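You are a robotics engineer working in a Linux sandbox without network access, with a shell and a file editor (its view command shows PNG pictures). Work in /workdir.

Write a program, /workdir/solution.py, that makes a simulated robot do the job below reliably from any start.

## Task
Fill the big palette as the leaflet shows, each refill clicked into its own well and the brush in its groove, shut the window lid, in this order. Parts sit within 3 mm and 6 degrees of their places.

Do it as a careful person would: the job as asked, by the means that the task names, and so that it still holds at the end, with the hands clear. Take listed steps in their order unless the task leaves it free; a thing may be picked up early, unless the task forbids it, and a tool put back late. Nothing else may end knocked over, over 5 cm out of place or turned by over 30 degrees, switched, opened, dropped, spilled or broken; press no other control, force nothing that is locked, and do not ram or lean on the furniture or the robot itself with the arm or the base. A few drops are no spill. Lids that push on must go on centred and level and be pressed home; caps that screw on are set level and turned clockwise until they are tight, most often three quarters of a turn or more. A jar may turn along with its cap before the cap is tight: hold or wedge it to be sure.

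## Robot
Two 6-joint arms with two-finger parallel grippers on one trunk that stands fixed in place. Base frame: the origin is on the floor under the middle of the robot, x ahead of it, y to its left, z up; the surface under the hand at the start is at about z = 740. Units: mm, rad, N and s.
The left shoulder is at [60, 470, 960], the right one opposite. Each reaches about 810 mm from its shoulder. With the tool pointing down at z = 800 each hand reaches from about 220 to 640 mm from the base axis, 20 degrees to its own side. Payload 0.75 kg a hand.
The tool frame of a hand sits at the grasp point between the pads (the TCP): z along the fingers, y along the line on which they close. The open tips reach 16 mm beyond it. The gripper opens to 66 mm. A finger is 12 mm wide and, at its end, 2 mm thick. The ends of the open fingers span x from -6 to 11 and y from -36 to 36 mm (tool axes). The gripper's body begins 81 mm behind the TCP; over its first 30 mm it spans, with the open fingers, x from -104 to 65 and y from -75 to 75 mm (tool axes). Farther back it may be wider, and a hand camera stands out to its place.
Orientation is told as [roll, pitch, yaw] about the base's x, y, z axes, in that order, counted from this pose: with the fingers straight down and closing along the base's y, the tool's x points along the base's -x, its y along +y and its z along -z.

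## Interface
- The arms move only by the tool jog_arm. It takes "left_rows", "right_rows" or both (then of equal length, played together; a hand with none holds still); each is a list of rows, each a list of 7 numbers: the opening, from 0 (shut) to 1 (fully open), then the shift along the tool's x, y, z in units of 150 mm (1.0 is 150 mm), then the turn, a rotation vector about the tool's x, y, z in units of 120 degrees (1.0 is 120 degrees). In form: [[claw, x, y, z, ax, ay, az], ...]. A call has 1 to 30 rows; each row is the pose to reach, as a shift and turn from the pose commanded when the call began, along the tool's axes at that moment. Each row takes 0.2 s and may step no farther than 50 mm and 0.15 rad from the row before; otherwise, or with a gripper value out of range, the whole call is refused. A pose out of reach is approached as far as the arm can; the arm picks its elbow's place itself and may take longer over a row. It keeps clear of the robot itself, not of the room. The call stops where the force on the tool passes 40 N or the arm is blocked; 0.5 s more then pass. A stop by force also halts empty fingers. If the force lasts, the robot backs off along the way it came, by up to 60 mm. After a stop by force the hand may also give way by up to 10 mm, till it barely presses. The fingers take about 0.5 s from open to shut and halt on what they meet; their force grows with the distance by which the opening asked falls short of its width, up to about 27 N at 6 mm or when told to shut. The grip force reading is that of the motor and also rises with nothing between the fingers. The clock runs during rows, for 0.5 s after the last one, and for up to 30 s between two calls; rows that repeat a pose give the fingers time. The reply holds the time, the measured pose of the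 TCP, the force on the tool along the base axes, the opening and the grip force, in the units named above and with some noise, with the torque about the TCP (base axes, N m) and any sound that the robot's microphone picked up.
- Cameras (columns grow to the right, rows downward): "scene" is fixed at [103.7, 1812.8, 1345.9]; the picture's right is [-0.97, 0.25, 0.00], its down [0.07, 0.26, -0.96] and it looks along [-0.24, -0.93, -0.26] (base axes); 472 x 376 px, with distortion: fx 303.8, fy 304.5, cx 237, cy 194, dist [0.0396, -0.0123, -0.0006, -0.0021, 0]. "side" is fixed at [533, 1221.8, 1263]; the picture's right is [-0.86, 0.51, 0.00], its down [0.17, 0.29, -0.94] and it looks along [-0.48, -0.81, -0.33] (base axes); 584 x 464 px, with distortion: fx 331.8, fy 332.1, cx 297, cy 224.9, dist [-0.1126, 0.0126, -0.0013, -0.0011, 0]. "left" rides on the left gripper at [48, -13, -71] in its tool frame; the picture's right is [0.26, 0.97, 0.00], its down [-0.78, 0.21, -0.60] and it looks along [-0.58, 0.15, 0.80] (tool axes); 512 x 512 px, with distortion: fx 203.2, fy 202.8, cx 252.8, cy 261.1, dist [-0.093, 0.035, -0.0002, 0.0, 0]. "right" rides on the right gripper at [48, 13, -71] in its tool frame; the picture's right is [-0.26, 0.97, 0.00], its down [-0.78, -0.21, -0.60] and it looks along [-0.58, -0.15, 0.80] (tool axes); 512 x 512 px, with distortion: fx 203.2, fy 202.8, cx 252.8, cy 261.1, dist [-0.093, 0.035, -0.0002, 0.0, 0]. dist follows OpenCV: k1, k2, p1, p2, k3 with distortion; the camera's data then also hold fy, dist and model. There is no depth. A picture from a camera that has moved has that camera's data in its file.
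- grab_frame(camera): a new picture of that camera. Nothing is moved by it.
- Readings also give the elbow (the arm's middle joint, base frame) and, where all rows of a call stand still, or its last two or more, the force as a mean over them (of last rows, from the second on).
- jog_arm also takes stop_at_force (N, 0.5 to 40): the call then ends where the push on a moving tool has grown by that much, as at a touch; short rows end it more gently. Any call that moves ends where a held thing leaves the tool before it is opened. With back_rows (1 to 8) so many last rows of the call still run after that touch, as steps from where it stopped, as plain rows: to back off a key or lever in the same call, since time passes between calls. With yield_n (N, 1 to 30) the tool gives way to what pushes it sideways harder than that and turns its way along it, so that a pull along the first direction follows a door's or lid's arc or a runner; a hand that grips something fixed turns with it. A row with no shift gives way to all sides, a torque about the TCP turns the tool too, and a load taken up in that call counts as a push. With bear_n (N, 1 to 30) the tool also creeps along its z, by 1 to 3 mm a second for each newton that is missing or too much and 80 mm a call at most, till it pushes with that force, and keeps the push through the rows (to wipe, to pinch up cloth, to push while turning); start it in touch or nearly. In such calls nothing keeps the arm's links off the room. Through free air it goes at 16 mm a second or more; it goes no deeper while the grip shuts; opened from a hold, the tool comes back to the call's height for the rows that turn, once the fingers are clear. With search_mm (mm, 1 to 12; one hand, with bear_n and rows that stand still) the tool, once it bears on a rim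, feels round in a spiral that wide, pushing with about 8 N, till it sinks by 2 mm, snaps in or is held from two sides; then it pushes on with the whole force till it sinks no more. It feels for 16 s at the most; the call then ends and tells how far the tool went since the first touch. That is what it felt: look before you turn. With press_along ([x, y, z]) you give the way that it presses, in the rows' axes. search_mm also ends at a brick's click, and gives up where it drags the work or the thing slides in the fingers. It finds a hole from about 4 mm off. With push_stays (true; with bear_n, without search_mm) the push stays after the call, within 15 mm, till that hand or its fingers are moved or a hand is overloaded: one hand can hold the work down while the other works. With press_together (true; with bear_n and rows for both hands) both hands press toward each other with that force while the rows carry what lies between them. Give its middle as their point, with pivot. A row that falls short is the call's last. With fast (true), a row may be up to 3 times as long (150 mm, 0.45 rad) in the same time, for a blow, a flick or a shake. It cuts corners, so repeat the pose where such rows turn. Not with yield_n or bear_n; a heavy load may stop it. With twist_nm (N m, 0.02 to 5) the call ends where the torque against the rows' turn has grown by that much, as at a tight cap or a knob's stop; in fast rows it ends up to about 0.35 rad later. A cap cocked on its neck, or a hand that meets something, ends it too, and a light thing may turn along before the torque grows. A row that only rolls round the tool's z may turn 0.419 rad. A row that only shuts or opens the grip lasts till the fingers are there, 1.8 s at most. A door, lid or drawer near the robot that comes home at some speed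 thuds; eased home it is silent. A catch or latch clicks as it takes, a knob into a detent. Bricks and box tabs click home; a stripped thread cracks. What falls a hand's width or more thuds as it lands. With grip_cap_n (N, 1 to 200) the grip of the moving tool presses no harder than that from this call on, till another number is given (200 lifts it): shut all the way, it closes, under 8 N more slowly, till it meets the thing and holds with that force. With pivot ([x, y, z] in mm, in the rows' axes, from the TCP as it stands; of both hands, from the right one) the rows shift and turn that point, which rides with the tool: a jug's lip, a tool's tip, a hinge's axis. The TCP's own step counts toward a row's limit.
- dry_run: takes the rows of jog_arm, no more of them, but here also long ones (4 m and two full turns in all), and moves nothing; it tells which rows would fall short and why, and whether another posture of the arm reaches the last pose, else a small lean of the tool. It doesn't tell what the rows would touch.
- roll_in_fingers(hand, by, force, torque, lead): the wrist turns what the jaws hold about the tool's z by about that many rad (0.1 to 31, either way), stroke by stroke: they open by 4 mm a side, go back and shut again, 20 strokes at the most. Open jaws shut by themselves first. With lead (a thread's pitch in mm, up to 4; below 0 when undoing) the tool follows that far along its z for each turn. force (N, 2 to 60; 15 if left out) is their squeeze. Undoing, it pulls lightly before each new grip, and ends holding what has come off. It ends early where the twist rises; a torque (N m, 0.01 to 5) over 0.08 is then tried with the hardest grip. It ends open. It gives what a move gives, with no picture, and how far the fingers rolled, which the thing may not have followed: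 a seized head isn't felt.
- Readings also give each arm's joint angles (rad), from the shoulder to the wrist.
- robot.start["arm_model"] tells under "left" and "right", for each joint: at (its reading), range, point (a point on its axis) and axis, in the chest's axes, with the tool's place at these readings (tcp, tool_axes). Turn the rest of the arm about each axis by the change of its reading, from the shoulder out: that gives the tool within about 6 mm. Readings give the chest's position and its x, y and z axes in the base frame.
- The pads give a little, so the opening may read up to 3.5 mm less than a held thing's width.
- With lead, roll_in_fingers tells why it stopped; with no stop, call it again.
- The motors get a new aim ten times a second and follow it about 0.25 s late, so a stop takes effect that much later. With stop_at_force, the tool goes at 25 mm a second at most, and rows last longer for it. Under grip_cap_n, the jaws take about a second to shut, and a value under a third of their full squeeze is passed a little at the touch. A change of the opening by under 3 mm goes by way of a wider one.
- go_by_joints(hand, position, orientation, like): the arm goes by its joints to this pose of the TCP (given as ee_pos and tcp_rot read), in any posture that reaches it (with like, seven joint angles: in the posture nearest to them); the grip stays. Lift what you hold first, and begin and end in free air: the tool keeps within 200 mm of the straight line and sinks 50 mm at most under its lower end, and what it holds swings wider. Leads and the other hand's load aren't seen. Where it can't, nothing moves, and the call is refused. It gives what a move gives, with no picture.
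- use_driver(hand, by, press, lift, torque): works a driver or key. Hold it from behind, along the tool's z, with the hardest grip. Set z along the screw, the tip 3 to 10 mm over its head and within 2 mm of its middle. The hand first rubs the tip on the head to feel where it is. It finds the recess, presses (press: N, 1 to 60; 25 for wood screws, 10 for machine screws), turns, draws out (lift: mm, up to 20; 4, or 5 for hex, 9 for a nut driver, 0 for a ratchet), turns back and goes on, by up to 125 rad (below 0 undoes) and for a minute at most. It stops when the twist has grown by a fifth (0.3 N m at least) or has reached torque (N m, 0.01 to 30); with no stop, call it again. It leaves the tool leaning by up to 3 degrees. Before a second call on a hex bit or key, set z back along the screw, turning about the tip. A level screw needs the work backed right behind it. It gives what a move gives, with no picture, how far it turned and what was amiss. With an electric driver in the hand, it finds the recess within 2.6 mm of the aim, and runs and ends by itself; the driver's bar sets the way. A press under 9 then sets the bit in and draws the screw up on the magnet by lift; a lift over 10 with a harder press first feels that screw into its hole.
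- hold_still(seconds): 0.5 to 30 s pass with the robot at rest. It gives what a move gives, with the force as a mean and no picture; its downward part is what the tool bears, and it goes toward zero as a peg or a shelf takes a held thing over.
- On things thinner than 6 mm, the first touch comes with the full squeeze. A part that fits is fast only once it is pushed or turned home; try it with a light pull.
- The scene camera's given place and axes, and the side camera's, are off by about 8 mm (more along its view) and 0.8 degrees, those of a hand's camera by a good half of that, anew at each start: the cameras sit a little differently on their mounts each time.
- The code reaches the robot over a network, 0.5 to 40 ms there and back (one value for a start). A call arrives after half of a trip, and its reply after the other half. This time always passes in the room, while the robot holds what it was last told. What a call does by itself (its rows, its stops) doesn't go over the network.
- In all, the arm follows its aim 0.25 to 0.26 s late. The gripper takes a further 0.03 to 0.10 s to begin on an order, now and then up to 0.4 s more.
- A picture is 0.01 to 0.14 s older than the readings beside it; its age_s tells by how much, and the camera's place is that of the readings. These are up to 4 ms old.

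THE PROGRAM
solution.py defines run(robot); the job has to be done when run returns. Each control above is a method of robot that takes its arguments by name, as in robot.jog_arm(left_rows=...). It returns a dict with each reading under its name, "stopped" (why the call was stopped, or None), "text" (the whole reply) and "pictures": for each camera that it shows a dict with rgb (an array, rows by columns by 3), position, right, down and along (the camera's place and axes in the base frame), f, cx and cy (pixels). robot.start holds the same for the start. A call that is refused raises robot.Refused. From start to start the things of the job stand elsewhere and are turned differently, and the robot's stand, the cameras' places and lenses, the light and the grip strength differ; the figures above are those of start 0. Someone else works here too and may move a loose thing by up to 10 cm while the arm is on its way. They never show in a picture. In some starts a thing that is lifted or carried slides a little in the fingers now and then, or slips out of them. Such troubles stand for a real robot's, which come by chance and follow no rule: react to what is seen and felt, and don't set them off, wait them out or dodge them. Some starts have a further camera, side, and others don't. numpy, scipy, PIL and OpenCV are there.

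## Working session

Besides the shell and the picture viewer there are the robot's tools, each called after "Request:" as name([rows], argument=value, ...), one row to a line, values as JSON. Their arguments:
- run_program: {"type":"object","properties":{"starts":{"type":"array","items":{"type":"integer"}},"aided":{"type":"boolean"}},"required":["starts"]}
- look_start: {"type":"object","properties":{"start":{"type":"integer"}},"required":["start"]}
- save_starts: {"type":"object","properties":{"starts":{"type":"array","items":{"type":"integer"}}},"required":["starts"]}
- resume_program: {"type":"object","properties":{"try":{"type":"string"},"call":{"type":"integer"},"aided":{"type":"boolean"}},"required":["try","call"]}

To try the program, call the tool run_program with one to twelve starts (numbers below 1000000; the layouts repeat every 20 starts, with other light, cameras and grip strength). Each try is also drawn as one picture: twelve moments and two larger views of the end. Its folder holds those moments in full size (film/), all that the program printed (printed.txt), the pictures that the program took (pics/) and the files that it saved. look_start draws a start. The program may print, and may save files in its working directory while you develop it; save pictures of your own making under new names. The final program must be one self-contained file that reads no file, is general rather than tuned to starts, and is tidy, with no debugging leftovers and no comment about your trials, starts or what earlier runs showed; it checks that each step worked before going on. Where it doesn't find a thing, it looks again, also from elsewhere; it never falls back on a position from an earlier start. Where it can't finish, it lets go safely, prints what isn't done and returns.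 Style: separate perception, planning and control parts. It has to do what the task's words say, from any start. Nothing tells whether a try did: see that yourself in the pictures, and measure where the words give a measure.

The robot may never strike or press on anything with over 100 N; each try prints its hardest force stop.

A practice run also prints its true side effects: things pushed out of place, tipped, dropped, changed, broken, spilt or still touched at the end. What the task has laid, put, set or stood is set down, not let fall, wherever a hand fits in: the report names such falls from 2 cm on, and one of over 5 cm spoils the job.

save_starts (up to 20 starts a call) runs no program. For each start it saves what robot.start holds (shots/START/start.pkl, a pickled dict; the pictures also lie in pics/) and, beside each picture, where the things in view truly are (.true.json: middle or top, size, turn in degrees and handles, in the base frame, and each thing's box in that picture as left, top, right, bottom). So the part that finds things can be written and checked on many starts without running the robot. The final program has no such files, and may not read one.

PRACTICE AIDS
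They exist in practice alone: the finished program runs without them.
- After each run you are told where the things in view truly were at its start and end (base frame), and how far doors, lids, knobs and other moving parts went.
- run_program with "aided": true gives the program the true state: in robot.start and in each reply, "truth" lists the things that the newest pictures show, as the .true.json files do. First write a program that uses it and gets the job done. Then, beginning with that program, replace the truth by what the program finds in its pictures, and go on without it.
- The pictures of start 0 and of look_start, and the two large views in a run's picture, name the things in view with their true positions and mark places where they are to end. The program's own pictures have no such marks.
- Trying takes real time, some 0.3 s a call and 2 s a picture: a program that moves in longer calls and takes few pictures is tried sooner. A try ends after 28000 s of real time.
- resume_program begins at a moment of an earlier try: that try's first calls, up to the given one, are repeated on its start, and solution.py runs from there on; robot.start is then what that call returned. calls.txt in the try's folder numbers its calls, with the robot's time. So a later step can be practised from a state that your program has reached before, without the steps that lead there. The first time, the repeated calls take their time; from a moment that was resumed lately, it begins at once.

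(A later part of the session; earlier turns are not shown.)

View /workdir/runs/034_start204/film.png

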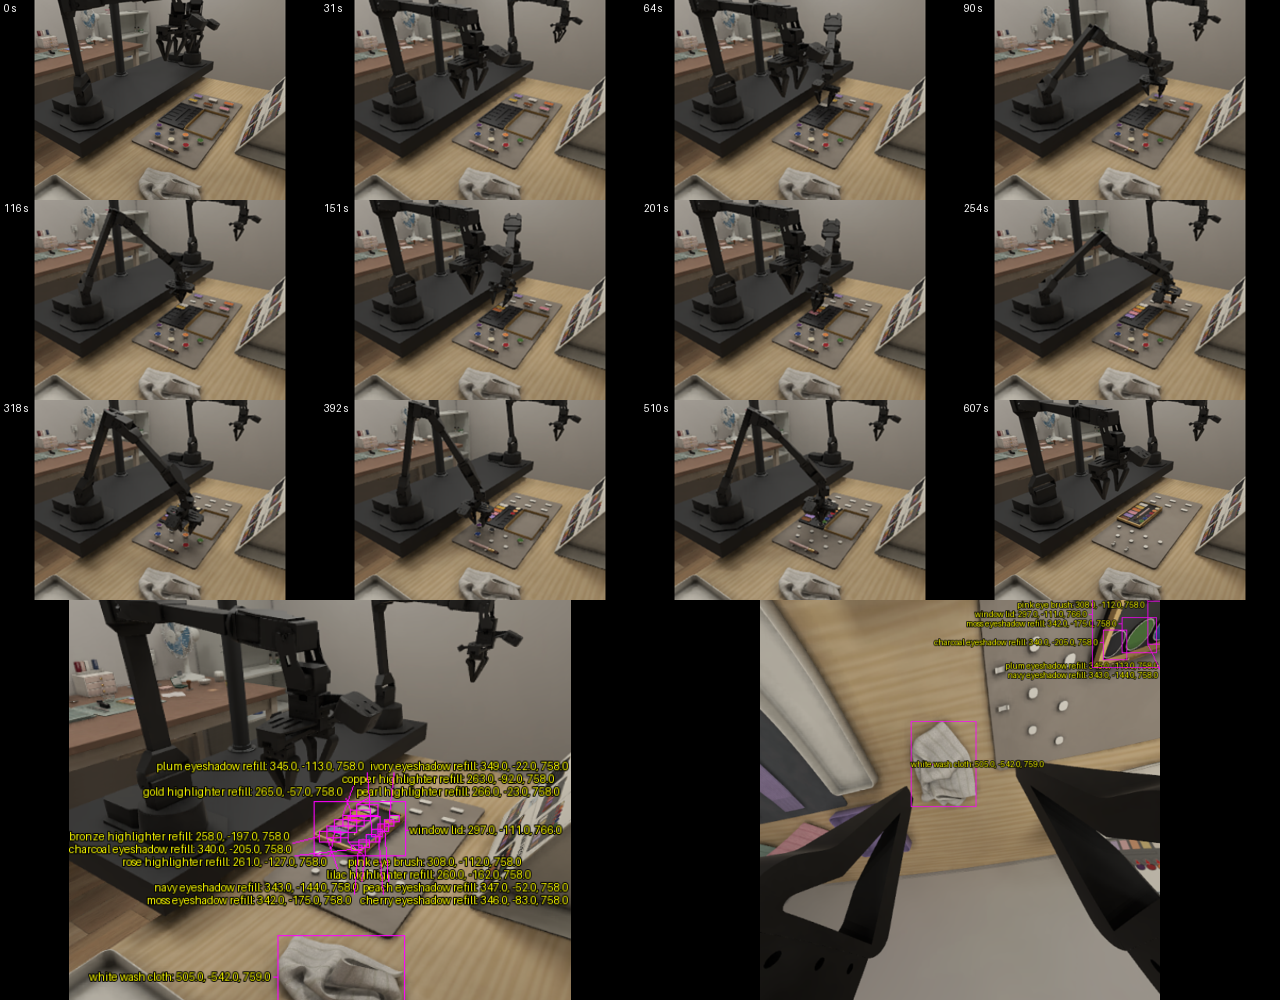

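Request:
run_program(starts=[400,421,444,465,487,508,535,557,579,602,624,653])

```text
start 400: the program ran to its end; ended at 595 s after 418 calls; force stops 0; side effects: none; picture: runs/035_start400/film.png
truly, at the start (base frame, mm): pink eye brush middle [375.0, -330.0, 761.0], turned 0.0 degrees; pearl highlighter refill middle [375.0, 172.0, 759.0], turned -90.0 degrees; gold highlighter refill middle [285.0, 105.0, 759.0], turned -90.0 degrees; copper highlighter refill middle [465.0, 172.0, 759.0], turned -90.0 degrees; rose highlighter refill middle [465.0, 105.0, 759.0], turned -90.0 degrees; lilac highlighter refill middle [285.0, 172.0, 759.0], turned -90.0 degrees; bronze highlighter refill middle [375.0, 105.0, 759.0], turned -90.0 degrees; ivory eyeshadow refill middle [375.0, -272.0, 759.0], turned 90.0 degrees; peach eyeshadow refill middle [409.0, -212.0, 759.0], turned 90.0 degrees; cherry eyeshadow refill middle [443.0, -272.0, 759.0], turned 90.0 degrees; plum eyeshadow refill middle [273.0, -212.0, 759.0], turned 90.0 degrees; navy eyeshadow refill middle [307.0, -272.0, 759.0], turned 90.0 degrees; moss eyeshadow refill middle [477.0, -212.0, 759.0], turned 90.0 degrees; charcoal eyeshadow refill middle [341.0, -212.0, 759.0], turned 90.0 degrees; window lid middle [445.0, -60.0, 750.0], turned to 180.0 degrees (shut 0.0, open 180.0); big refill palette middle [307.0, -60.0, 754.0], turned -90.0 degrees
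truly, at the end (base frame, mm): pink eye brush middle [314.0, -58.0, 758.0], turned -91.0 degrees; pearl highlighter refill middle [269.0, 28.0, 758.0], turned -90.0 degrees; gold highlighter refill middle [269.0, -6.0, 758.0], turned -91.0 degrees; copper highlighter refill middle [268.0, -41.0, 758.0], turned -91.0 degrees; rose highlighter refill middle [268.0, -76.0, 758.0], turned -91.0 degrees; lilac highlighter refill middle [267.0, -111.0, 758.0], turned -91.0 degrees; bronze highlighter refill middle [267.0, -146.0, 758.0], turned -91.0 degrees; peach eyeshadow refill middle [352.0, 1.0, 758.0], turned 90.0 degrees; cherry eyeshadow refill middle [351.0, -29.0, 758.0], turned 90.0 degrees; plum eyeshadow refill middle [351.0, -60.0, 758.0], turned 90.0 degrees; navy eyeshadow refill middle [350.0, -90.0, 758.0], turned 89.0 degrees; moss eyeshadow refill middle [350.0, -121.0, 758.0], turned 90.0 degrees; charcoal eyeshadow refill middle [349.0, -152.0, 758.0], turned 89.0 degrees; window lid middle [304.0, -59.0, 766.0], turned to -0.0 degrees (shut 0.0, open 180.0); white wash cloth middle [505.0, -492.0, 759.0]; white tray middle [325.0, -712.0, 757.0], turned -90.0 degrees
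truly, parts that move: window lid turns from 0 (shut) to 180 (open) degrees: 180 at the start, -0 to 180 on the way, -0 at the end
Done: the refills and the brush are in place, and the lid is shut.

start 421: the program ran to its end; ended at 719 s after 469 calls; force stops 2, the hardest at 40 N; side effects: none; picture: runs/035_start421/film.png
truly, at the start (base frame, mm): pink eye brush middle [375.0, -380.0, 761.0], turned 0.0 degrees; pearl highlighter refill middle [375.0, 122.0, 759.0], turned -90.0 degrees; gold highlighter refill middle [285.0, 55.0, 759.0], turned -90.0 degrees; copper highlighter refill middle [465.0, 122.0, 759.0], turned -90.0 degrees; rose highlighter refill middle [465.0, 55.0, 759.0], turned -90.0 degrees; lilac highlighter refill middle [285.0, 122.0, 759.0], turned -90.0 degrees; bronze highlighter refill middle [375.0, 55.0, 759.0], turned -90.0 degrees; ivory eyeshadow refill middle [375.0, -322.0, 759.0], turned 90.0 degrees; peach eyeshadow refill middle [409.0, -262.0, 759.0], turned 90.0 degrees; cherry eyeshadow refill middle [443.0, -322.0, 759.0], turned 90.0 degrees; plum eyeshadow refill middle [273.0, -262.0, 759.0], turned 90.0 degrees; navy eyeshadow refill middle [307.0, -322.0, 759.0], turned 90.0 degrees; moss eyeshadow refill middle [477.0, -262.0, 759.0], turned 90.0 degrees; charcoal eyeshadow refill middle [341.0, -262.0, 759.0], turned 90.0 degrees; window lid middle [445.0, -110.0, 750.0], turned to 180.0 degrees (shut 0.0, open 180.0); big refill palette middle [307.0, -110.0, 754.0], turned -90.0 degrees
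truly, at the end (base frame, mm): pink eye brush middle [315.0, -112.0, 758.0], turned -91.0 degrees; pearl highlighter refill middle [268.0, -26.0, 758.0], turned -90.0 degrees; gold highlighter refill middle [268.0, -60.0, 758.0], turned -90.0 degrees; copper highlighter refill middle [268.0, -95.0, 758.0], turned -91.0 degrees; rose highlighter refill middle [268.0, -130.0, 758.0], turned -90.0 degrees; lilac highlighter refill middle [268.0, -165.0, 758.0], turned -90.0 degrees; bronze highlighter refill middle [267.0, -200.0, 758.0], turned -90.0 degrees; plum eyeshadow refill middle [350.0, -113.0, 758.0], turned 90.0 degrees; navy eyeshadow refill middle [350.0, -144.0, 758.0], turned 89.0 degrees; moss eyeshadow refill middle [350.0, -174.0, 758.0], turned 89.0 degrees; charcoal eyeshadow refill middle [350.0, -205.0, 758.0], turned 90.0 degrees; window lid middle [303.0, -113.0, 766.0], turned to -0.0 degrees (shut 0.0, open 180.0); white wash cloth middle [505.0, -542.0, 759.0]; white tray middle [325.0, -762.0, 757.0], turned -90.0 degrees
truly, parts that move: window lid turns from 0 (shut) to 180 (open) degrees: 180 at the start, -0 to 180 on the way, -0 at the end
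Looking again: stopped in row 15 (left hand): the force on the tool passed its limit at 40 N (the readings are from after the stop); the commanded pose is now the measured one.
Looking again: stopped in row 4 (left hand): the force on the tool passed its limit at 40 N (the readings are from after the stop); the commanded pose is now the measured one.
Done: the refills and the brush are in place, and the lid is shut.

start 444: the program ran to its end; ended at 656 s after 456 calls; force stops 0; side effects: none; picture: runs/035_start444/film.png
truly, at the start (base frame, mm): pink eye brush middle [375.0, -380.0, 761.0], turned 0.0 degrees; pearl highlighter refill middle [375.0, 122.0, 759.0], turned -90.0 degrees; gold highlighter refill middle [285.0, 55.0, 759.0], turned -90.0 degrees; copper highlighter refill middle [465.0, 122.0, 759.0], turned -90.0 degrees; rose highlighter refill middle [465.0, 55.0, 759.0], turned -90.0 degrees; lilac highlighter refill middle [285.0, 122.0, 759.0], turned -90.0 degrees; bronze highlighter refill middle [375.0, 55.0, 759.0], turned -90.0 degrees; ivory eyeshadow refill middle [375.0, -322.0, 759.0], turned 90.0 degrees; peach eyeshadow refill middle [409.0, -262.0, 759.0], turned 90.0 degrees; cherry eyeshadow refill middle [443.0, -322.0, 759.0], turned 90.0 degrees; plum eyeshadow refill middle [273.0, -262.0, 759.0], turned 90.0 degrees; navy eyeshadow refill middle [307.0, -322.0, 759.0], turned 90.0 degrees; moss eyeshadow refill middle [477.0, -262.0, 759.0], turned 90.0 degrees; charcoal eyeshadow refill middle [341.0, -262.0, 759.0], turned 90.0 degrees; window lid middle [445.0, -110.0, 750.0], turned to 180.0 degrees (shut 0.0, open 180.0); big refill palette middle [307.0, -110.0, 754.0], turned -90.0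 degrees
truly, at the end (base frame, mm): pink eye brush middle [313.0, -111.0, 758.0], turned -91.0 degrees; pearl highlighter refill middle [268.0, -24.0, 758.0], turned -90.0 degrees; gold highlighter refill middle [268.0, -58.0, 758.0], turned -91.0 degrees; copper highlighter refill middle [267.0, -93.0, 758.0], turned -91.0 degrees; rose highlighter refill middle [267.0, -128.0, 758.0], turned -90.0 degrees; lilac highlighter refill middle [266.0, -163.0, 758.0], turned -90.0 degrees; bronze highlighter refill middle [266.0, -197.0, 758.0], turned -91.0 degrees; ivory eyeshadow refill middle [350.0, -20.0, 758.0], turned 91.0 degrees; peach eyeshadow refill middle [350.0, -50.0, 758.0], turned 89.0 degrees; cherry eyeshadow refill middle [350.0, -81.0, 758.0], turned 90.0 degrees; plum eyeshadow refill middle [349.0, -111.0, 758.0], turned 90.0 degrees; navy eyeshadow refill middle [349.0, -142.0, 758.0], turned 73.0 degrees; moss eyeshadow refill middle [349.0, -173.0, 758.0], turned 89.0 degrees; charcoal eyeshadow refill middle [349.0, -203.0, 758.0], turned 92.0 degrees; window lid middle [302.0, -111.0, 766.0], turned to -0.0 degrees (shut 0.0, open 180.0); white wash cloth middle [505.0, -542.0, 759.0]
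truly, parts that move: window lid turns from 0 (shut) to 180 (open) degrees: 180 at the start, -0 to 180 on the way, -0 at the end
Looking again: stopped in row 9 (left hand): the held thing left the tool; the commanded pose is now the measured one.
Done: the refills and the brush are in place, and the lid is shut.

start 465: the program ran to its end; ended at 602 s after 437 calls; force stops 0; side effects: none; picture: runs/035_start465/film.png
truly, at the start (base frame, mm): pink eye brush middle [425.0, -330.0, 761.0], turned 0.0 degrees; pearl highlighter refill middle [425.0, 172.0, 759.0], turned -90.0 degrees; gold highlighter refill middle [335.0, 105.0, 759.0], turned -90.0 degrees; copper highlighter refill middle [515.0, 172.0, 759.0], turned -90.0 degrees; rose highlighter refill middle [515.0, 105.0, 759.0], turned -90.0 degrees; lilac highlighter refill middle [335.0, 172.0, 759.0], turned -90.0 degrees; bronze highlighter refill middle [425.0, 105.0, 759.0], turned -90.0 degrees; ivory eyeshadow refill middle [425.0, -272.0, 759.0], turned 90.0 degrees; peach eyeshadow refill middle [459.0, -212.0, 759.0], turned 90.0 degrees; cherry eyeshadow refill middle [493.0, -272.0, 759.0], turned 90.0 degrees; plum eyeshadow refill middle [323.0, -212.0, 759.0], turned 90.0 degrees; navy eyeshadow refill middle [357.0, -272.0, 759.0], turned 90.0 degrees; moss eyeshadow refill middle [527.0, -212.0, 759.0], turned 90.0 degrees; charcoal eyeshadow refill middle [391.0, -212.0, 759.0], turned 90.0 degrees; window lid middle [495.0, -60.0, 750.0], turned to 180.0 degrees (shut 0.0, open 180.0); big refill palette middle [357.0, -60.0, 754.0], turned -90.0 degrees
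truly, at the end (base frame, mm): pink eye brush middle [363.0, -61.0, 758.0], turned -92.0 degrees; pearl highlighter refill middle [320.0, 28.0, 758.0], turned -92.0 degrees; gold highlighter refill middle [319.0, -7.0, 758.0], turned -92.0 degrees; copper highlighter refill middle [318.0, -42.0, 758.0], turned -92.0 degrees; rose highlighter refill middle [317.0, -76.0, 758.0], turned -92.0 degrees; lilac highlighter refill middle [315.0, -111.0, 758.0], turned -92.0 degrees; bronze highlighter refill middle [314.0, -146.0, 758.0], turned -92.0 degrees; ivory eyeshadow refill middle [403.0, 30.0, 758.0], turned 88.0 degrees; peach eyeshadow refill middle [402.0, 0.0, 758.0], turned 89.0 degrees; cherry eyeshadow refill middle [401.0, -31.0, 758.0], turned 94.0 degrees; plum eyeshadow refill middle [400.0, -62.0, 758.0], turned 89.0 degrees; navy eyeshadow refill middle [399.0, -92.0, 758.0], turned 89.0 degrees; moss eyeshadow refill middle [398.0, -123.0, 758.0], turned 85.0 degrees; charcoal eyeshadow refill middle [397.0, -153.0, 758.0], turned 88.0 degrees; window lid middle [352.0, -60.0, 766.0], turned to -0.0 degrees (shut 0.0, open 180.0); white wash cloth middle [555.0, -492.0, 759.0]
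truly, parts that move: window lid turns from 0 (shut) to 180 (open) degrees: 180 at the start, -0 to 180 on the way, -0 at the end
Done: the refills and the brush are in place, and the lid is shut.

start 487: the program ran to its end; ended at 674 s after 465 calls; force stops 0; side effects: none; picture: runs/035_start487/film.png
truly, at the start (base frame, mm): pink eye brush middle [425.0, -430.0, 761.0], turned 0.0 degrees; pearl highlighter refill middle [425.0, 72.0, 759.0], turned -90.0 degrees; gold highlighter refill middle [335.0, 5.0, 759.0], turned -90.0 degrees; copper highlighter refill middle [515.0, 72.0, 759.0], turned -90.0 degrees; rose highlighter refill middle [515.0, 5.0, 759.0], turned -90.0 degrees; lilac highlighter refill middle [335.0, 72.0, 759.0], turned -90.0 degrees; bronze highlighter refill middle [425.0, 5.0, 759.0], turned -90.0 degrees; ivory eyeshadow refill middle [425.0, -372.0, 759.0], turned 90.0 degrees; peach eyeshadow refill middle [459.0, -312.0, 759.0], turned 90.0 degrees; cherry eyeshadow refill middle [493.0, -372.0, 759.0], turned 90.0 degrees; plum eyeshadow refill middle [323.0, -312.0, 759.0], turned 90.0 degrees; navy eyeshadow refill middle [357.0, -372.0, 759.0], turned 90.0 degrees; moss eyeshadow refill middle [527.0, -312.0, 759.0], turned 90.0 degrees; charcoal eyeshadow refill middle [391.0, -312.0, 759.0], turned 90.0 degrees; window lid middle [495.0, -160.0, 750.0], turned to 180.0 degrees (shut 0.0, open 180.0); big refill palette middle [357.0, -160.0, 754.0], turned -90.0 degrees
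truly, at the end (base frame, mm): pink eye brush middle [365.0, -161.0, 758.0], turned -90.0 degrees; pearl highlighter refill middle [318.0, -75.0, 758.0], turned -90.0 degrees; gold highlighter refill middle [318.0, -110.0, 758.0], turned -90.0 degrees; copper highlighter refill middle [318.0, -144.0, 758.0], turned -90.0 degrees; rose highlighter refill middle [318.0, -179.0, 758.0], turned -90.0 degrees; lilac highlighter refill middle [318.0, -214.0, 758.0], turned -90.0 degrees; bronze highlighter refill middle [318.0, -249.0, 758.0], turned -90.0 degrees; ivory eyeshadow refill middle [401.0, -70.0, 758.0], turned 90.0 degrees; peach eyeshadow refill middle [401.0, -100.0, 758.0], turned 90.0 degrees; cherry eyeshadow refill middle [401.0, -131.0, 758.0], turned 90.0 degrees; plum eyeshadow refill middle [401.0, -162.0, 758.0], turned 90.0 degrees; navy eyeshadow refill middle [401.0, -192.0, 758.0], turned 89.0 degrees; moss eyeshadow refill middle [401.0, -223.0, 758.0], turned 90.0 degrees; charcoal eyeshadow refill middle [401.0, -253.0, 758.0], turned 87.0 degrees; window lid middle [354.0, -162.0, 766.0], turned to -0.0 degrees (shut 0.0, open 180.0); white wash cloth middle [555.0, -592.0, 759.0]
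truly, parts that move: window lid turns from 0 (shut) to 180 (open) degrees: 180 at the start, -0 to 180 on the way, -0 at the end
Done: the refills and the brush are in place, and the lid is shut.

start 508: the program ran to its end; ended at 655 s after 456 calls; force stops 0; side effects: none; picture: runs/035_start508/film.png
truly, at the start (base frame, mm): pink eye brush middle [375.0, -430.0, 761.0], turned 0.0 degrees; pearl highlighter refill middle [375.0, 72.0, 759.0], turned -90.0 degrees; gold highlighter refill middle [285.0, 5.0, 759.0], turned -90.0 degrees; copper highlighter refill middle [465.0, 72.0, 759.0], turned -90.0 degrees; rose highlighter refill middle [465.0, 5.0, 759.0], turned -90.0 degrees; lilac highlighter refill middle [285.0, 72.0, 759.0], turned -90.0 degrees; bronze highlighter refill middle [375.0, 5.0, 759.0], turned -90.0 degrees; ivory eyeshadow refill middle [375.0, -372.0, 759.0], turned 90.0 degrees; peach eyeshadow refill middle [409.0, -312.0, 759.0], turned 90.0 degrees; cherry eyeshadow refill middle [443.0, -372.0, 759.0], turned 90.0 degrees; plum eyeshadow refill middle [273.0, -312.0, 759.0], turned 90.0 degrees; navy eyeshadow refill middle [307.0, -372.0, 759.0], turned 90.0 degrees; moss eyeshadow refill middle [477.0, -312.0, 759.0], turned 90.0 degrees; charcoal eyeshadow refill middle [341.0, -312.0, 759.0], turned 90.0 degrees; window lid middle [445.0, -160.0, 750.0], turned to 180.0 degrees (shut 0.0, open 180.0); big refill palette middle [307.0, -160.0, 754.0], turned -90.0 degrees
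truly, at the end (base frame, mm): pink eye brush middle [316.0, -160.0, 758.0], turned -91.0 degrees; pearl highlighter refill middle [269.0, -74.0, 758.0], turned -90.0 degrees; gold highlighter refill middle [269.0, -108.0, 758.0], turned -90.0 degrees; copper highlighter refill middle [269.0, -143.0, 758.0], turned -90.0 degrees; rose highlighter refill middle [269.0, -178.0, 758.0], turned -90.0 degrees; lilac highlighter refill middle [268.0, -213.0, 758.0], turned -91.0 degrees; bronze highlighter refill middle [268.0, -248.0, 758.0], turned -90.0 degrees; ivory eyeshadow refill middle [352.0, -69.0, 758.0], turned 91.0 degrees; peach eyeshadow refill middle [352.0, -100.0, 758.0], turned 90.0 degrees; cherry eyeshadow refill middle [352.0, -131.0, 758.0], turned 90.0 degrees; plum eyeshadow refill middle [351.0, -161.0, 758.0], turned 90.0 degrees; navy eyeshadow refill middle [351.0, -192.0, 758.0], turned 90.0 degrees; moss eyeshadow refill middle [351.0, -222.0, 758.0], turned 90.0 degrees; charcoal eyeshadow refill middle [351.0, -253.0, 758.0], turned 89.0 degrees; window lid middle [304.0, -161.0, 766.0], turned to -0.0 degrees (shut 0.0, open 180.0); white wash cloth middle [505.0, -592.0, 759.0]
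truly, parts that move: window lid turns from 0 (shut) to 180 (open) degrees: 180 at the start, -0 to 180 on the way, -0 at the end
Done: the refills and the brush are in place, and the lid is shut.

start 535: the program ran to its end; ended at 33 s after 11 calls; force stops 0; side effects: none; picture: runs/035_start535/film.png
truly, at the start (base frame, mm): pink eye brush middle [375.0, -430.0, 761.0], turned 0.0 degrees; pearl highlighter refill middle [375.0, 72.0, 759.0], turned -90.0 degrees; gold highlighter refill middle [285.0, 5.0, 759.0], turned -90.0 degrees; copper highlighter refill middle [465.0, 72.0, 759.0], turned -90.0 degrees; rose highlighter refill middle [465.0, 5.0, 759.0], turned -90.0 degrees; lilac highlighter refill middle [285.0, 72.0, 759.0], turned -90.0 degrees; bronze highlighter refill middle [375.0, 5.0, 759.0], turned -90.0 degrees; ivory eyeshadow refill middle [375.0, -372.0, 759.0], turned 90.0 degrees; peach eyeshadow refill middle [409.0, -312.0, 759.0], turned 90.0 degrees; cherry eyeshadow refill middle [443.0, -372.0, 759.0], turned 90.0 degrees; plum eyeshadow refill middle [273.0, -312.0, 759.0], turned 90.0 degrees; navy eyeshadow refill middle [307.0, -372.0, 759.0], turned 90.0 degrees; moss eyeshadow refill middle [477.0, -312.0, 759.0], turned 90.0 degrees; charcoal eyeshadow refill middle [341.0, -312.0, 759.0], turned 90.0 degrees; window lid middle [445.0, -160.0, 750.0], turned to 180.0 degrees (shut 0.0, open 180.0); big refill palette middle [307.0, -160.0, 754.0], turned -90.0 degrees
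truly, at the end (base frame, mm): pink eye brush middle [375.0, -430.0, 761.0], turned 0.0 degrees; pearl highlighter refill middle [375.0, 72.0, 759.0], turned -90.0 degrees; gold highlighter refill middle [285.0, 5.0, 759.0], turned -90.0 degrees; copper highlighter refill middle [465.0, 72.0, 759.0], turned -90.0 degrees; rose highlighter refill middle [465.0, 5.0, 759.0], turned -90.0 degrees; lilac highlighter refill middle [285.0, 72.0, 759.0], turned -90.0 degrees; bronze highlighter refill middle [375.0, 5.0, 759.0], turned -90.0 degrees; ivory eyeshadow refill middle [375.0, -372.0, 759.0], turned 90.0 degrees; peach eyeshadow refill middle [409.0, -312.0, 759.0], turned 90.0 degrees; cherry eyeshadow refill middle [443.0, -372.0, 759.0], turned 90.0 degrees; plum eyeshadow refill middle [273.0, -312.0, 759.0], turned 90.0 degrees; navy eyeshadow refill middle [307.0, -372.0, 759.0], turned 90.0 degrees; moss eyeshadow refill middle [477.0, -312.0, 759.0], turned 90.0 degrees; charcoal eyeshadow refill middle [341.0, -312.0, 759.0], turned 90.0 degrees; window lid middle [445.0, -160.0, 750.0], turned to 180.0 degrees (shut 0.0, open 180.0); white wash cloth middle [505.0, -592.0, 759.0]
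truly, parts that move: window lid turns from 0 (shut) to 180 (open) degrees: 180 at the start, 180 to 180 on the way, 180 at the end
Looking again: stopped in row 16 (left hand): the arm was blocked; the commanded pose is now the measured one.
Looking again: the left arm did not get to its goal.
Looking again: the left arm did not get to its goal.
Not done: the things of the job were not all found. Parts not in place: 14. The lid is not shut.
The left hand did not get clear: the left arm did not get to its goal.

start 557: the program ran to its end; ended at 782 s after 529 calls; force stops 0; side effects: none; picture: runs/035_start557/film.png
truly, at the start (base frame, mm): pink eye brush middle [475.0, -380.0, 761.0], turned 0.0 degrees; pearl highlighter refill middle [475.0, 122.0, 759.0], turned -90.0 degrees; gold highlighter refill middle [385.0, 55.0, 759.0], turned -90.0 degrees; copper highlighter refill middle [565.0, 122.0, 759.0], turned -90.0 degrees; rose highlighter refill middle [565.0, 55.0, 759.0], turned -90.0 degrees; lilac highlighter refill middle [385.0, 122.0, 759.0], turned -90.0 degrees; bronze highlighter refill middle [475.0, 55.0, 759.0], turned -90.0 degrees; ivory eyeshadow refill middle [475.0, -322.0, 759.0], turned 90.0 degrees; peach eyeshadow refill middle [509.0, -262.0, 759.0], turned 90.0 degrees; cherry eyeshadow refill middle [543.0, -322.0, 759.0], turned 90.0 degrees; plum eyeshadow refill middle [373.0, -262.0, 759.0], turned 90.0 degrees; navy eyeshadow refill middle [407.0, -322.0, 759.0], turned 90.0 degrees; moss eyeshadow refill middle [577.0, -262.0, 759.0], turned 90.0 degrees; charcoal eyeshadow refill middle [441.0, -262.0, 759.0], turned 90.0 degrees; window lid middle [545.0, -110.0, 750.0], turned to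 180.0 degrees (shut 0.0, open 180.0); big refill palette middle [407.0, -110.0, 754.0], turned -90.0 degrees
truly, at the end (base frame, mm): pink eye brush middle [410.0, -111.0, 758.0], turned -89.0 degrees; pearl highlighter refill middle [362.0, -23.0, 758.0], turned -89.0 degrees; gold highlighter refill middle [363.0, -58.0, 758.0], turned -89.0 degrees; copper highlighter refill middle [363.0, -93.0, 758.0], turned -89.0 degrees; rose highlighter refill middle [364.0, -128.0, 758.0], turned -89.0 degrees; lilac highlighter refill middle [364.0, -162.0, 758.0], turned -89.0 degrees; bronze highlighter refill middle [365.0, -197.0, 758.0], turned -89.0 degrees; ivory eyeshadow refill middle [445.0, -17.0, 758.0], turned 90.0 degrees; peach eyeshadow refill middle [445.0, -48.0, 758.0], turned 91.0 degrees; cherry eyeshadow refill middle [445.0, -78.0, 758.0], turned 95.0 degrees; plum eyeshadow refill middle [446.0, -109.0, 758.0], turned 91.0 degrees; navy eyeshadow refill middle [446.0, -140.0, 758.0], turned 91.0 degrees; moss eyeshadow refill middle [447.0, -170.0, 758.0], turned 89.0 degrees; charcoal eyeshadow refill middle [447.0, -201.0, 758.0], turned 90.0 degrees; window lid middle [399.0, -110.0, 766.0], turned to -0.0 degrees (shut 0.0, open 180.0); white wash cloth middle [605.0, -542.0, 759.0]
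truly, parts that move: window lid turns from 0 (shut) to 180 (open) degrees: 180 at the start, -0 to 180 on the way, -0 at the end
Looking again: the highlighter does not lie in its place.
Done: the refills and the brush are in place, and the lid is shut.

start 579: the program ran to its end; ended at 598 s after 433 calls; force stops 0; side effects: none; picture: runs/035_start579/film.png
truly, at the start (base frame, mm): pink eye brush middle [425.0, -330.0, 761.0], turned 0.0 degrees; pearl highlighter refill middle [425.0, 172.0, 759.0], turned -90.0 degrees; gold highlighter refill middle [335.0, 105.0, 759.0], turned -90.0 degrees; copper highlighter refill middle [515.0, 172.0, 759.0], turned -90.0 degrees; rose highlighter refill middle [515.0, 105.0, 759.0], turned -90.0 degrees; lilac highlighter refill middle [335.0, 172.0, 759.0], turned -90.0 degrees; bronze highlighter refill middle [425.0, 105.0, 759.0], turned -90.0 degrees; ivory eyeshadow refill middle [425.0, -272.0, 759.0], turned 90.0 degrees; peach eyeshadow refill middle [459.0, -212.0, 759.0], turned 90.0 degrees; cherry eyeshadow refill middle [493.0, -272.0, 759.0], turned 90.0 degrees; plum eyeshadow refill middle [323.0, -212.0, 759.0], turned 90.0 degrees; navy eyeshadow refill middle [357.0, -272.0, 759.0], turned 90.0 degrees; moss eyeshadow refill middle [527.0, -212.0, 759.0], turned 90.0 degrees; charcoal eyeshadow refill middle [391.0, -212.0, 759.0], turned 90.0 degrees; window lid middle [495.0, -60.0, 750.0], turned to 180.0 degrees (shut 0.0, open 180.0); big refill palette middle [357.0, -60.0, 754.0], turned -90.0 degrees
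truly, at the end (base frame, mm): pink eye brush middle [358.0, -62.0, 758.0], turned -92.0 degrees; pearl highlighter refill middle [315.0, 27.0, 758.0], turned -92.0 degrees; gold highlighter refill middle [314.0, -8.0, 758.0], turned -92.0 degrees; copper highlighter refill middle [312.0, -43.0, 758.0], turned -92.0 degrees; rose highlighter refill middle [311.0, -78.0, 758.0], turned -92.0 degrees; lilac highlighter refill middle [310.0, -112.0, 758.0], turned -92.0 degrees; bronze highlighter refill middle [309.0, -147.0, 758.0], turned -92.0 degrees; ivory eyeshadow refill middle [397.0, 29.0, 758.0], turned 89.0 degrees; peach eyeshadow refill middle [396.0, -2.0, 758.0], turned 89.0 degrees; cherry eyeshadow refill middle [395.0, -33.0, 758.0], turned 88.0 degrees; plum eyeshadow refill middle [394.0, -63.0, 758.0], turned 89.0 degrees; navy eyeshadow refill middle [393.0, -94.0, 758.0], turned 88.0 degrees; moss eyeshadow refill middle [392.0, -124.0, 758.0], turned 84.0 degrees; charcoal eyeshadow refill middle [391.0, -155.0, 758.0], turned 86.0 degrees; window lid middle [347.0, -61.0, 766.0], turned to -0.0 degrees (shut 0.0, open 180.0); white wash cloth middle [555.0, -492.0, 759.0]
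truly, parts that move: window lid turns from 0 (shut) to 180 (open) degrees: 180 at the start, -0 to 180 on the way, -0 at the end
Done: the refills and the brush are in place, and the lid is shut.

start 602: the program ran to its end; ended at 630 s after 435 calls; force stops 0; side effects: none; picture: runs/035_start602/film.png
truly, at the start (base frame, mm): pink eye brush middle [375.0, -330.0, 761.0], turned 0.0 degrees; pearl highlighter refill middle [375.0, 172.0, 759.0], turned -90.0 degrees; gold highlighter refill middle [285.0, 105.0, 759.0], turned -90.0 degrees; copper highlighter refill middle [465.0, 172.0, 759.0], turned -90.0 degrees; rose highlighter refill middle [465.0, 105.0, 759.0], turned -90.0 degrees; lilac highlighter refill middle [285.0, 172.0, 759.0], turned -90.0 degrees; bronze highlighter refill middle [375.0, 105.0, 759.0], turned -90.0 degrees; ivory eyeshadow refill middle [375.0, -272.0, 759.0], turned 90.0 degrees; peach eyeshadow refill middle [409.0, -212.0, 759.0], turned 90.0 degrees; cherry eyeshadow refill middle [443.0, -272.0, 759.0], turned 90.0 degrees; plum eyeshadow refill middle [273.0, -212.0, 759.0], turned 90.0 degrees; navy eyeshadow refill middle [307.0, -272.0, 759.0], turned 90.0 degrees; moss eyeshadow refill middle [477.0, -212.0, 759.0], turned 90.0 degrees; charcoal eyeshadow refill middle [341.0, -212.0, 759.0], turned 90.0 degrees; window lid middle [445.0, -60.0, 750.0], turned to 180.0 degrees (shut 0.0, open 180.0); big refill palette middle [307.0, -60.0, 754.0], turned -90.0 degrees
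truly, at the end (base frame, mm): pink eye brush middle [317.0, -59.0, 758.0], turned -90.0 degrees; pearl highlighter refill middle [270.0, 29.0, 758.0], turned -91.0 degrees; gold highlighter refill middle [270.0, -6.0, 758.0], turned -90.0 degrees; copper highlighter refill middle [270.0, -40.0, 758.0], turned -91.0 degrees; rose highlighter refill middle [269.0, -75.0, 758.0], turned -91.0 degrees; lilac highlighter refill middle [269.0, -110.0, 758.0], turned -91.0 degrees; bronze highlighter refill middle [269.0, -145.0, 758.0], turned -90.0 degrees; peach eyeshadow refill middle [353.0, 3.0, 758.0], turned 88.0 degrees; plum eyeshadow refill middle [352.0, -59.0, 758.0], turned 91.0 degrees; navy eyeshadow refill middle [352.0, -89.0, 758.0], turned 89.0 degrees; moss eyeshadow refill middle [352.0, -120.0, 758.0], turned 90.0 degrees; charcoal eyeshadow refill middle [351.0, -150.0, 758.0], turned 90.0 degrees; window lid middle [305.0, -58.0, 766.0], turned to -0.0 degrees (shut 0.0, open 180.0); white wash cloth middle [505.0, -492.0, 759.0]; white tray middle [325.0, -712.0, 757.0], turned -90.0 degrees
truly, parts that move: window lid turns from 0 (shut) to 180 (open) degrees: 180 at the start, -0 to 180 on the way, -0 at the end
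Looking again: stopped in row 7 (left hand): the held thing left the tool; the commanded pose is now the measured one.
Done: the refills and the brush are in place, and the lid is shut.

start 624: the program ran to its end; ended at 674 s after 475 calls; force stops 0; side effects: none; picture: runs/035_start624/film.png
truly, at the start (base frame, mm): pink eye brush middle [375.0, -380.0, 761.0], turned 0.0 degrees; pearl highlighter refill middle [375.0, 122.0, 759.0], turned -90.0 degrees; gold highlighter refill middle [285.0, 55.0, 759.0], turned -90.0 degrees; copper highlighter refill middle [465.0, 122.0, 759.0], turned -90.0 degrees; rose highlighter refill middle [465.0, 55.0, 759.0], turned -90.0 degrees; lilac highlighter refill middle [285.0, 122.0, 759.0], turned -90.0 degrees; bronze highlighter refill middle [375.0, 55.0, 759.0], turned -90.0 degrees; ivory eyeshadow refill middle [375.0, -322.0, 759.0], turned 90.0 degrees; peach eyeshadow refill middle [409.0, -262.0, 759.0], turned 90.0 degrees; cherry eyeshadow refill middle [443.0, -322.0, 759.0], turned 90.0 degrees; plum eyeshadow refill middle [273.0, -262.0, 759.0], turned 90.0 degrees; navy eyeshadow refill middle [307.0, -322.0, 759.0], turned 90.0 degrees; moss eyeshadow refill middle [477.0, -262.0, 759.0], turned 90.0 degrees; charcoal eyeshadow refill middle [341.0, -262.0, 759.0], turned 90.0 degrees; window lid middle [445.0, -110.0, 750.0], turned to 180.0 degrees (shut 0.0, open 180.0); big refill palette middle [307.0, -110.0, 754.0], turned -90.0 degrees
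truly, at the end (base frame, mm): pink eye brush middle [313.0, -111.0, 758.0], turned -91.0 degrees; pearl highlighter refill middle [267.0, -23.0, 758.0], turned -91.0 degrees; gold highlighter refill middle [267.0, -58.0, 758.0], turned -91.0 degrees; copper highlighter refill middle [267.0, -93.0, 758.0], turned -91.0 degrees; rose highlighter refill middle [266.0, -127.0, 758.0], turned -91.0 degrees; lilac highlighter refill middle [266.0, -162.0, 758.0], turned -90.0 degrees; bronze highlighter refill middle [266.0, -197.0, 758.0], turned -91.0 degrees; ivory eyeshadow refill middle [350.0, -19.0, 758.0], turned 91.0 degrees; peach eyeshadow refill middle [350.0, -50.0, 758.0], turned 92.0 degrees; cherry eyeshadow refill middle [349.0, -80.0, 758.0], turned 90.0 degrees; plum eyeshadow refill middle [349.0, -111.0, 758.0], turned 92.0 degrees; navy eyeshadow refill middle [349.0, -141.0, 758.0], turned 88.0 degrees; moss eyeshadow refill middle [348.0, -172.0, 758.0], turned 90.0 degrees; charcoal eyeshadow refill middle [348.0, -203.0, 758.0], turned 90.0 degrees; window lid middle [302.0, -110.0, 766.0], turned to -0.0 degrees (shut 0.0, open 180.0); white wash cloth middle [505.0, -542.0, 759.0]
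truly, parts that move: window lid turns from 0 (shut) to 180 (open) degrees: 180 at the start, -0 to 180 on the way, -0 at the end
Looking again: the highlighter does not lie in its place.
Done: the refills and the brush are in place, and the lid is shut.

start 653: the program ran to its end; ended at 571 s after 404 calls; force stops 0; side effects: none; picture: runs/035_start653/film.png
truly, at the start (base frame, mm): pink eye brush middle [375.0, -330.0, 761.0], turned 0.0 degrees; pearl highlighter refill middle [375.0, 172.0, 759.0], turned -90.0 degrees; gold highlighter refill middle [285.0, 105.0, 759.0], turned -90.0 degrees; copper highlighter refill middle [465.0, 172.0, 759.0], turned -90.0 degrees; rose highlighter refill middle [465.0, 105.0, 759.0], turned -90.0 degrees; lilac highlighter refill middle [285.0, 172.0, 759.0], turned -90.0 degrees; bronze highlighter refill middle [375.0, 105.0, 759.0], turned -90.0 degrees; ivory eyeshadow refill middle [375.0, -272.0, 759.0], turned 90.0 degrees; peach eyeshadow refill middle [409.0, -212.0, 759.0], turned 90.0 degrees; cherry eyeshadow refill middle [443.0, -272.0, 759.0], turned 90.0 degrees; plum eyeshadow refill middle [273.0, -212.0, 759.0], turned 90.0 degrees; navy eyeshadow refill middle [307.0, -272.0, 759.0], turned 90.0 degrees; moss eyeshadow refill middle [477.0, -212.0, 759.0], turned 90.0 degrees; charcoal eyeshadow refill middle [341.0, -212.0, 759.0], turned 90.0 degrees; window lid middle [445.0, -60.0, 750.0], turned to 180.0 degrees (shut 0.0, open 180.0); big refill palette middle [307.0, -60.0, 754.0], turned -90.0 degrees
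truly, at the end (base frame, mm): pink eye brush middle [317.0, -61.0, 758.0], turned -92.0 degrees; pearl highlighter refill middle [271.0, 28.0, 758.0], turned -91.0 degrees; gold highlighter refill middle [270.0, -7.0, 758.0], turned -91.0 degrees; copper highlighter refill middle [269.0, -42.0, 758.0], turned -92.0 degrees; rose highlighter refill middle [268.0, -77.0, 758.0], turned -92.0 degrees; lilac highlighter refill middle [268.0, -111.0, 758.0], turned -91.0 degrees; bronze highlighter refill middle [267.0, -146.0, 758.0], turned -91.0 degrees; peach eyeshadow refill middle [353.0, 0.0, 758.0], turned 89.0 degrees; plum eyeshadow refill middle [351.0, -61.0, 758.0], turned 89.0 degrees; navy eyeshadow refill middle [351.0, -92.0, 758.0], turned 90.0 degrees; moss eyeshadow refill middle [350.0, -122.0, 758.0], turned 90.0 degrees; charcoal eyeshadow refill middle [349.0, -153.0, 758.0], turned 89.0 degrees; window lid middle [304.0, -60.0, 766.0], turned to -0.0 degrees (shut 0.0, open 180.0); white wash cloth middle [505.0, -492.0, 759.0]; white tray middle [325.0, -712.0, 757.0], turned -90.0 degrees
truly, parts that move: window lid turns from 0 (shut) to 180 (open) degrees: 180 at the start, -0 to 180 on the way, -0 at the end
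Done: the refills and the brush are in place, and the lid is shut.
```

View /workdir/runs/035_start535/film.png

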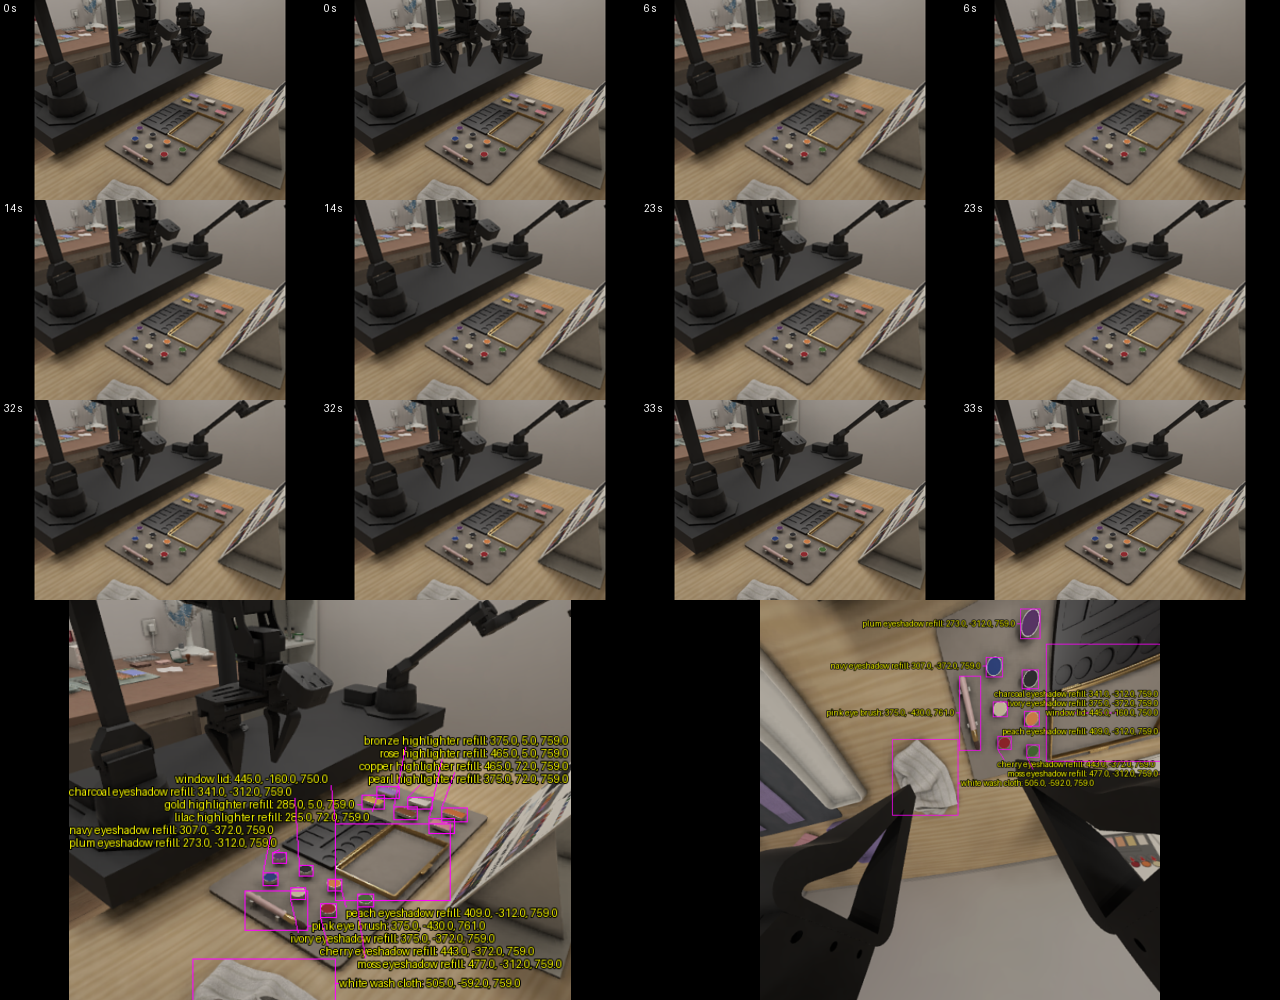

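View /workdir/runs/035_start421/film.png

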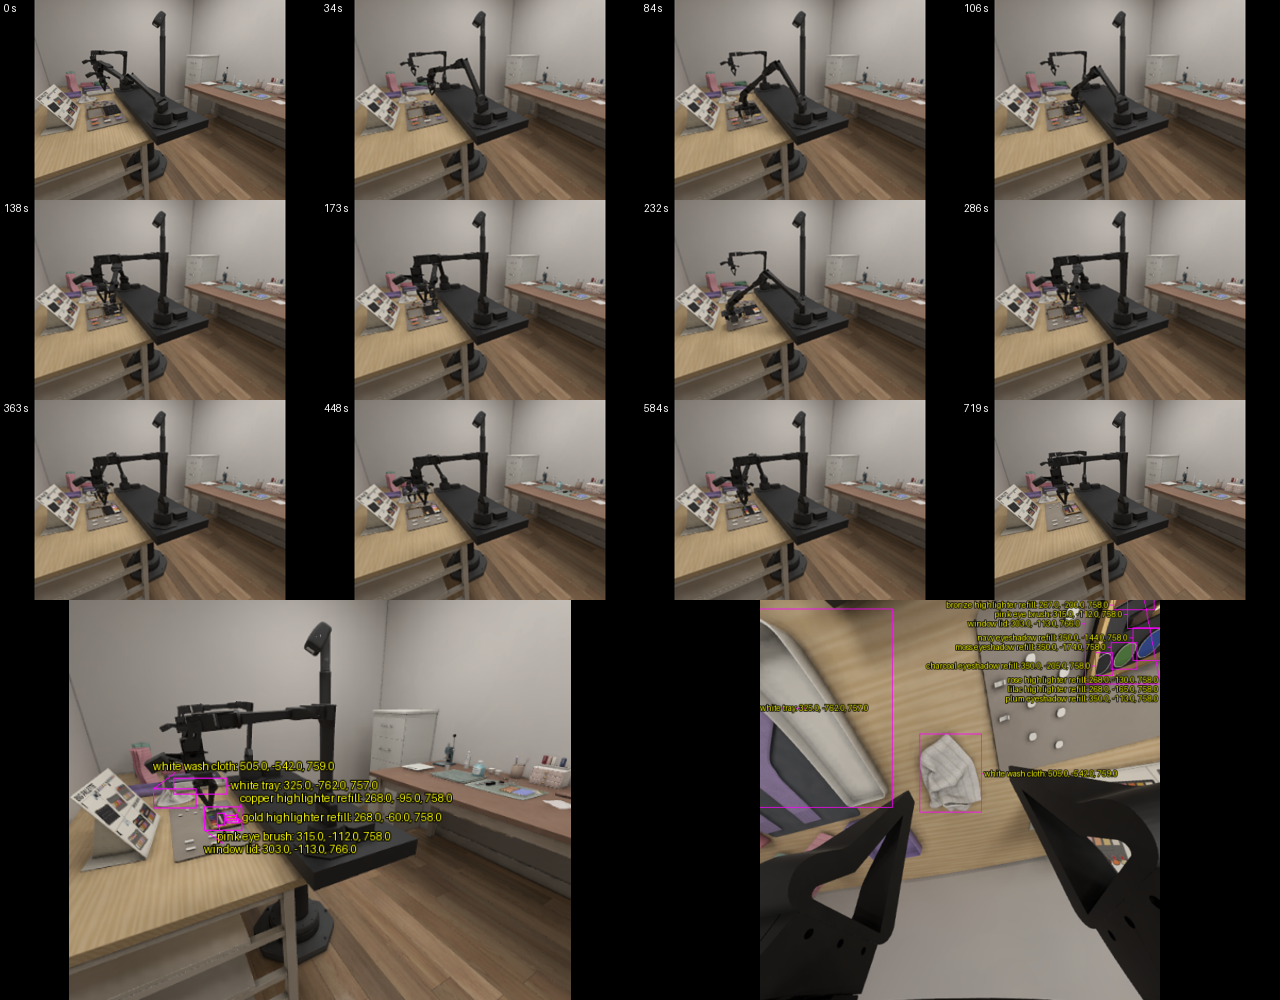

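```bash
cd /workdir && ls runs/035_start535 runs/035_start535/pics runs/035_start535/film; cut -c1-260 runs/035_start535/calls.txt; echo; grep -n -i "stop" runs/035_start421/calls.txt | cut -c1-300 | head; head -5 runs/035_start421/calls.txt | cut -c1-300
```

```text
runs/035_start535:
calls.txt
film
film.png
pics
printed.txt
solution.py

runs/035_start535/film:
00_0s.png
01_0s.png
02_6s.png
03_6s.png
04_14s.png
05_14s.png
06_23s.png
07_23s.png
08_32s.png
09_32s.png
10_33s.png
11_33s.png

runs/035_start535/pics:
000_left.json
000_left.png
000_right.json
000_right.png
000_scene.json
000_scene.png
000_side.json
000_side.png
001_left.json
001_left.png
002_right.json
002_right.png
006_left.json
006_left.png
007_right.json
007_right.png
011_left.json
011_left.png
012_right.json
012_right.png
1 0.5 s grab_frame
2 5.7 s grab_frame
3 14.2 s jog_arm
4 14.2 s grab_frame
5 17.8 s grab_frame
6 23.5 s jog_arm
7 24.5 s jog_arm
8 24.5 s grab_frame
9 28.1 s grab_frame
10 32.3 s jog_arm
11 33.1 s jog_arm

1 0.5 s grab_frame
2 5.2 s grab_frame
3 12.5 s jog_arm
4 12.6 s grab_frame
5 15.7 s grab_frame
```

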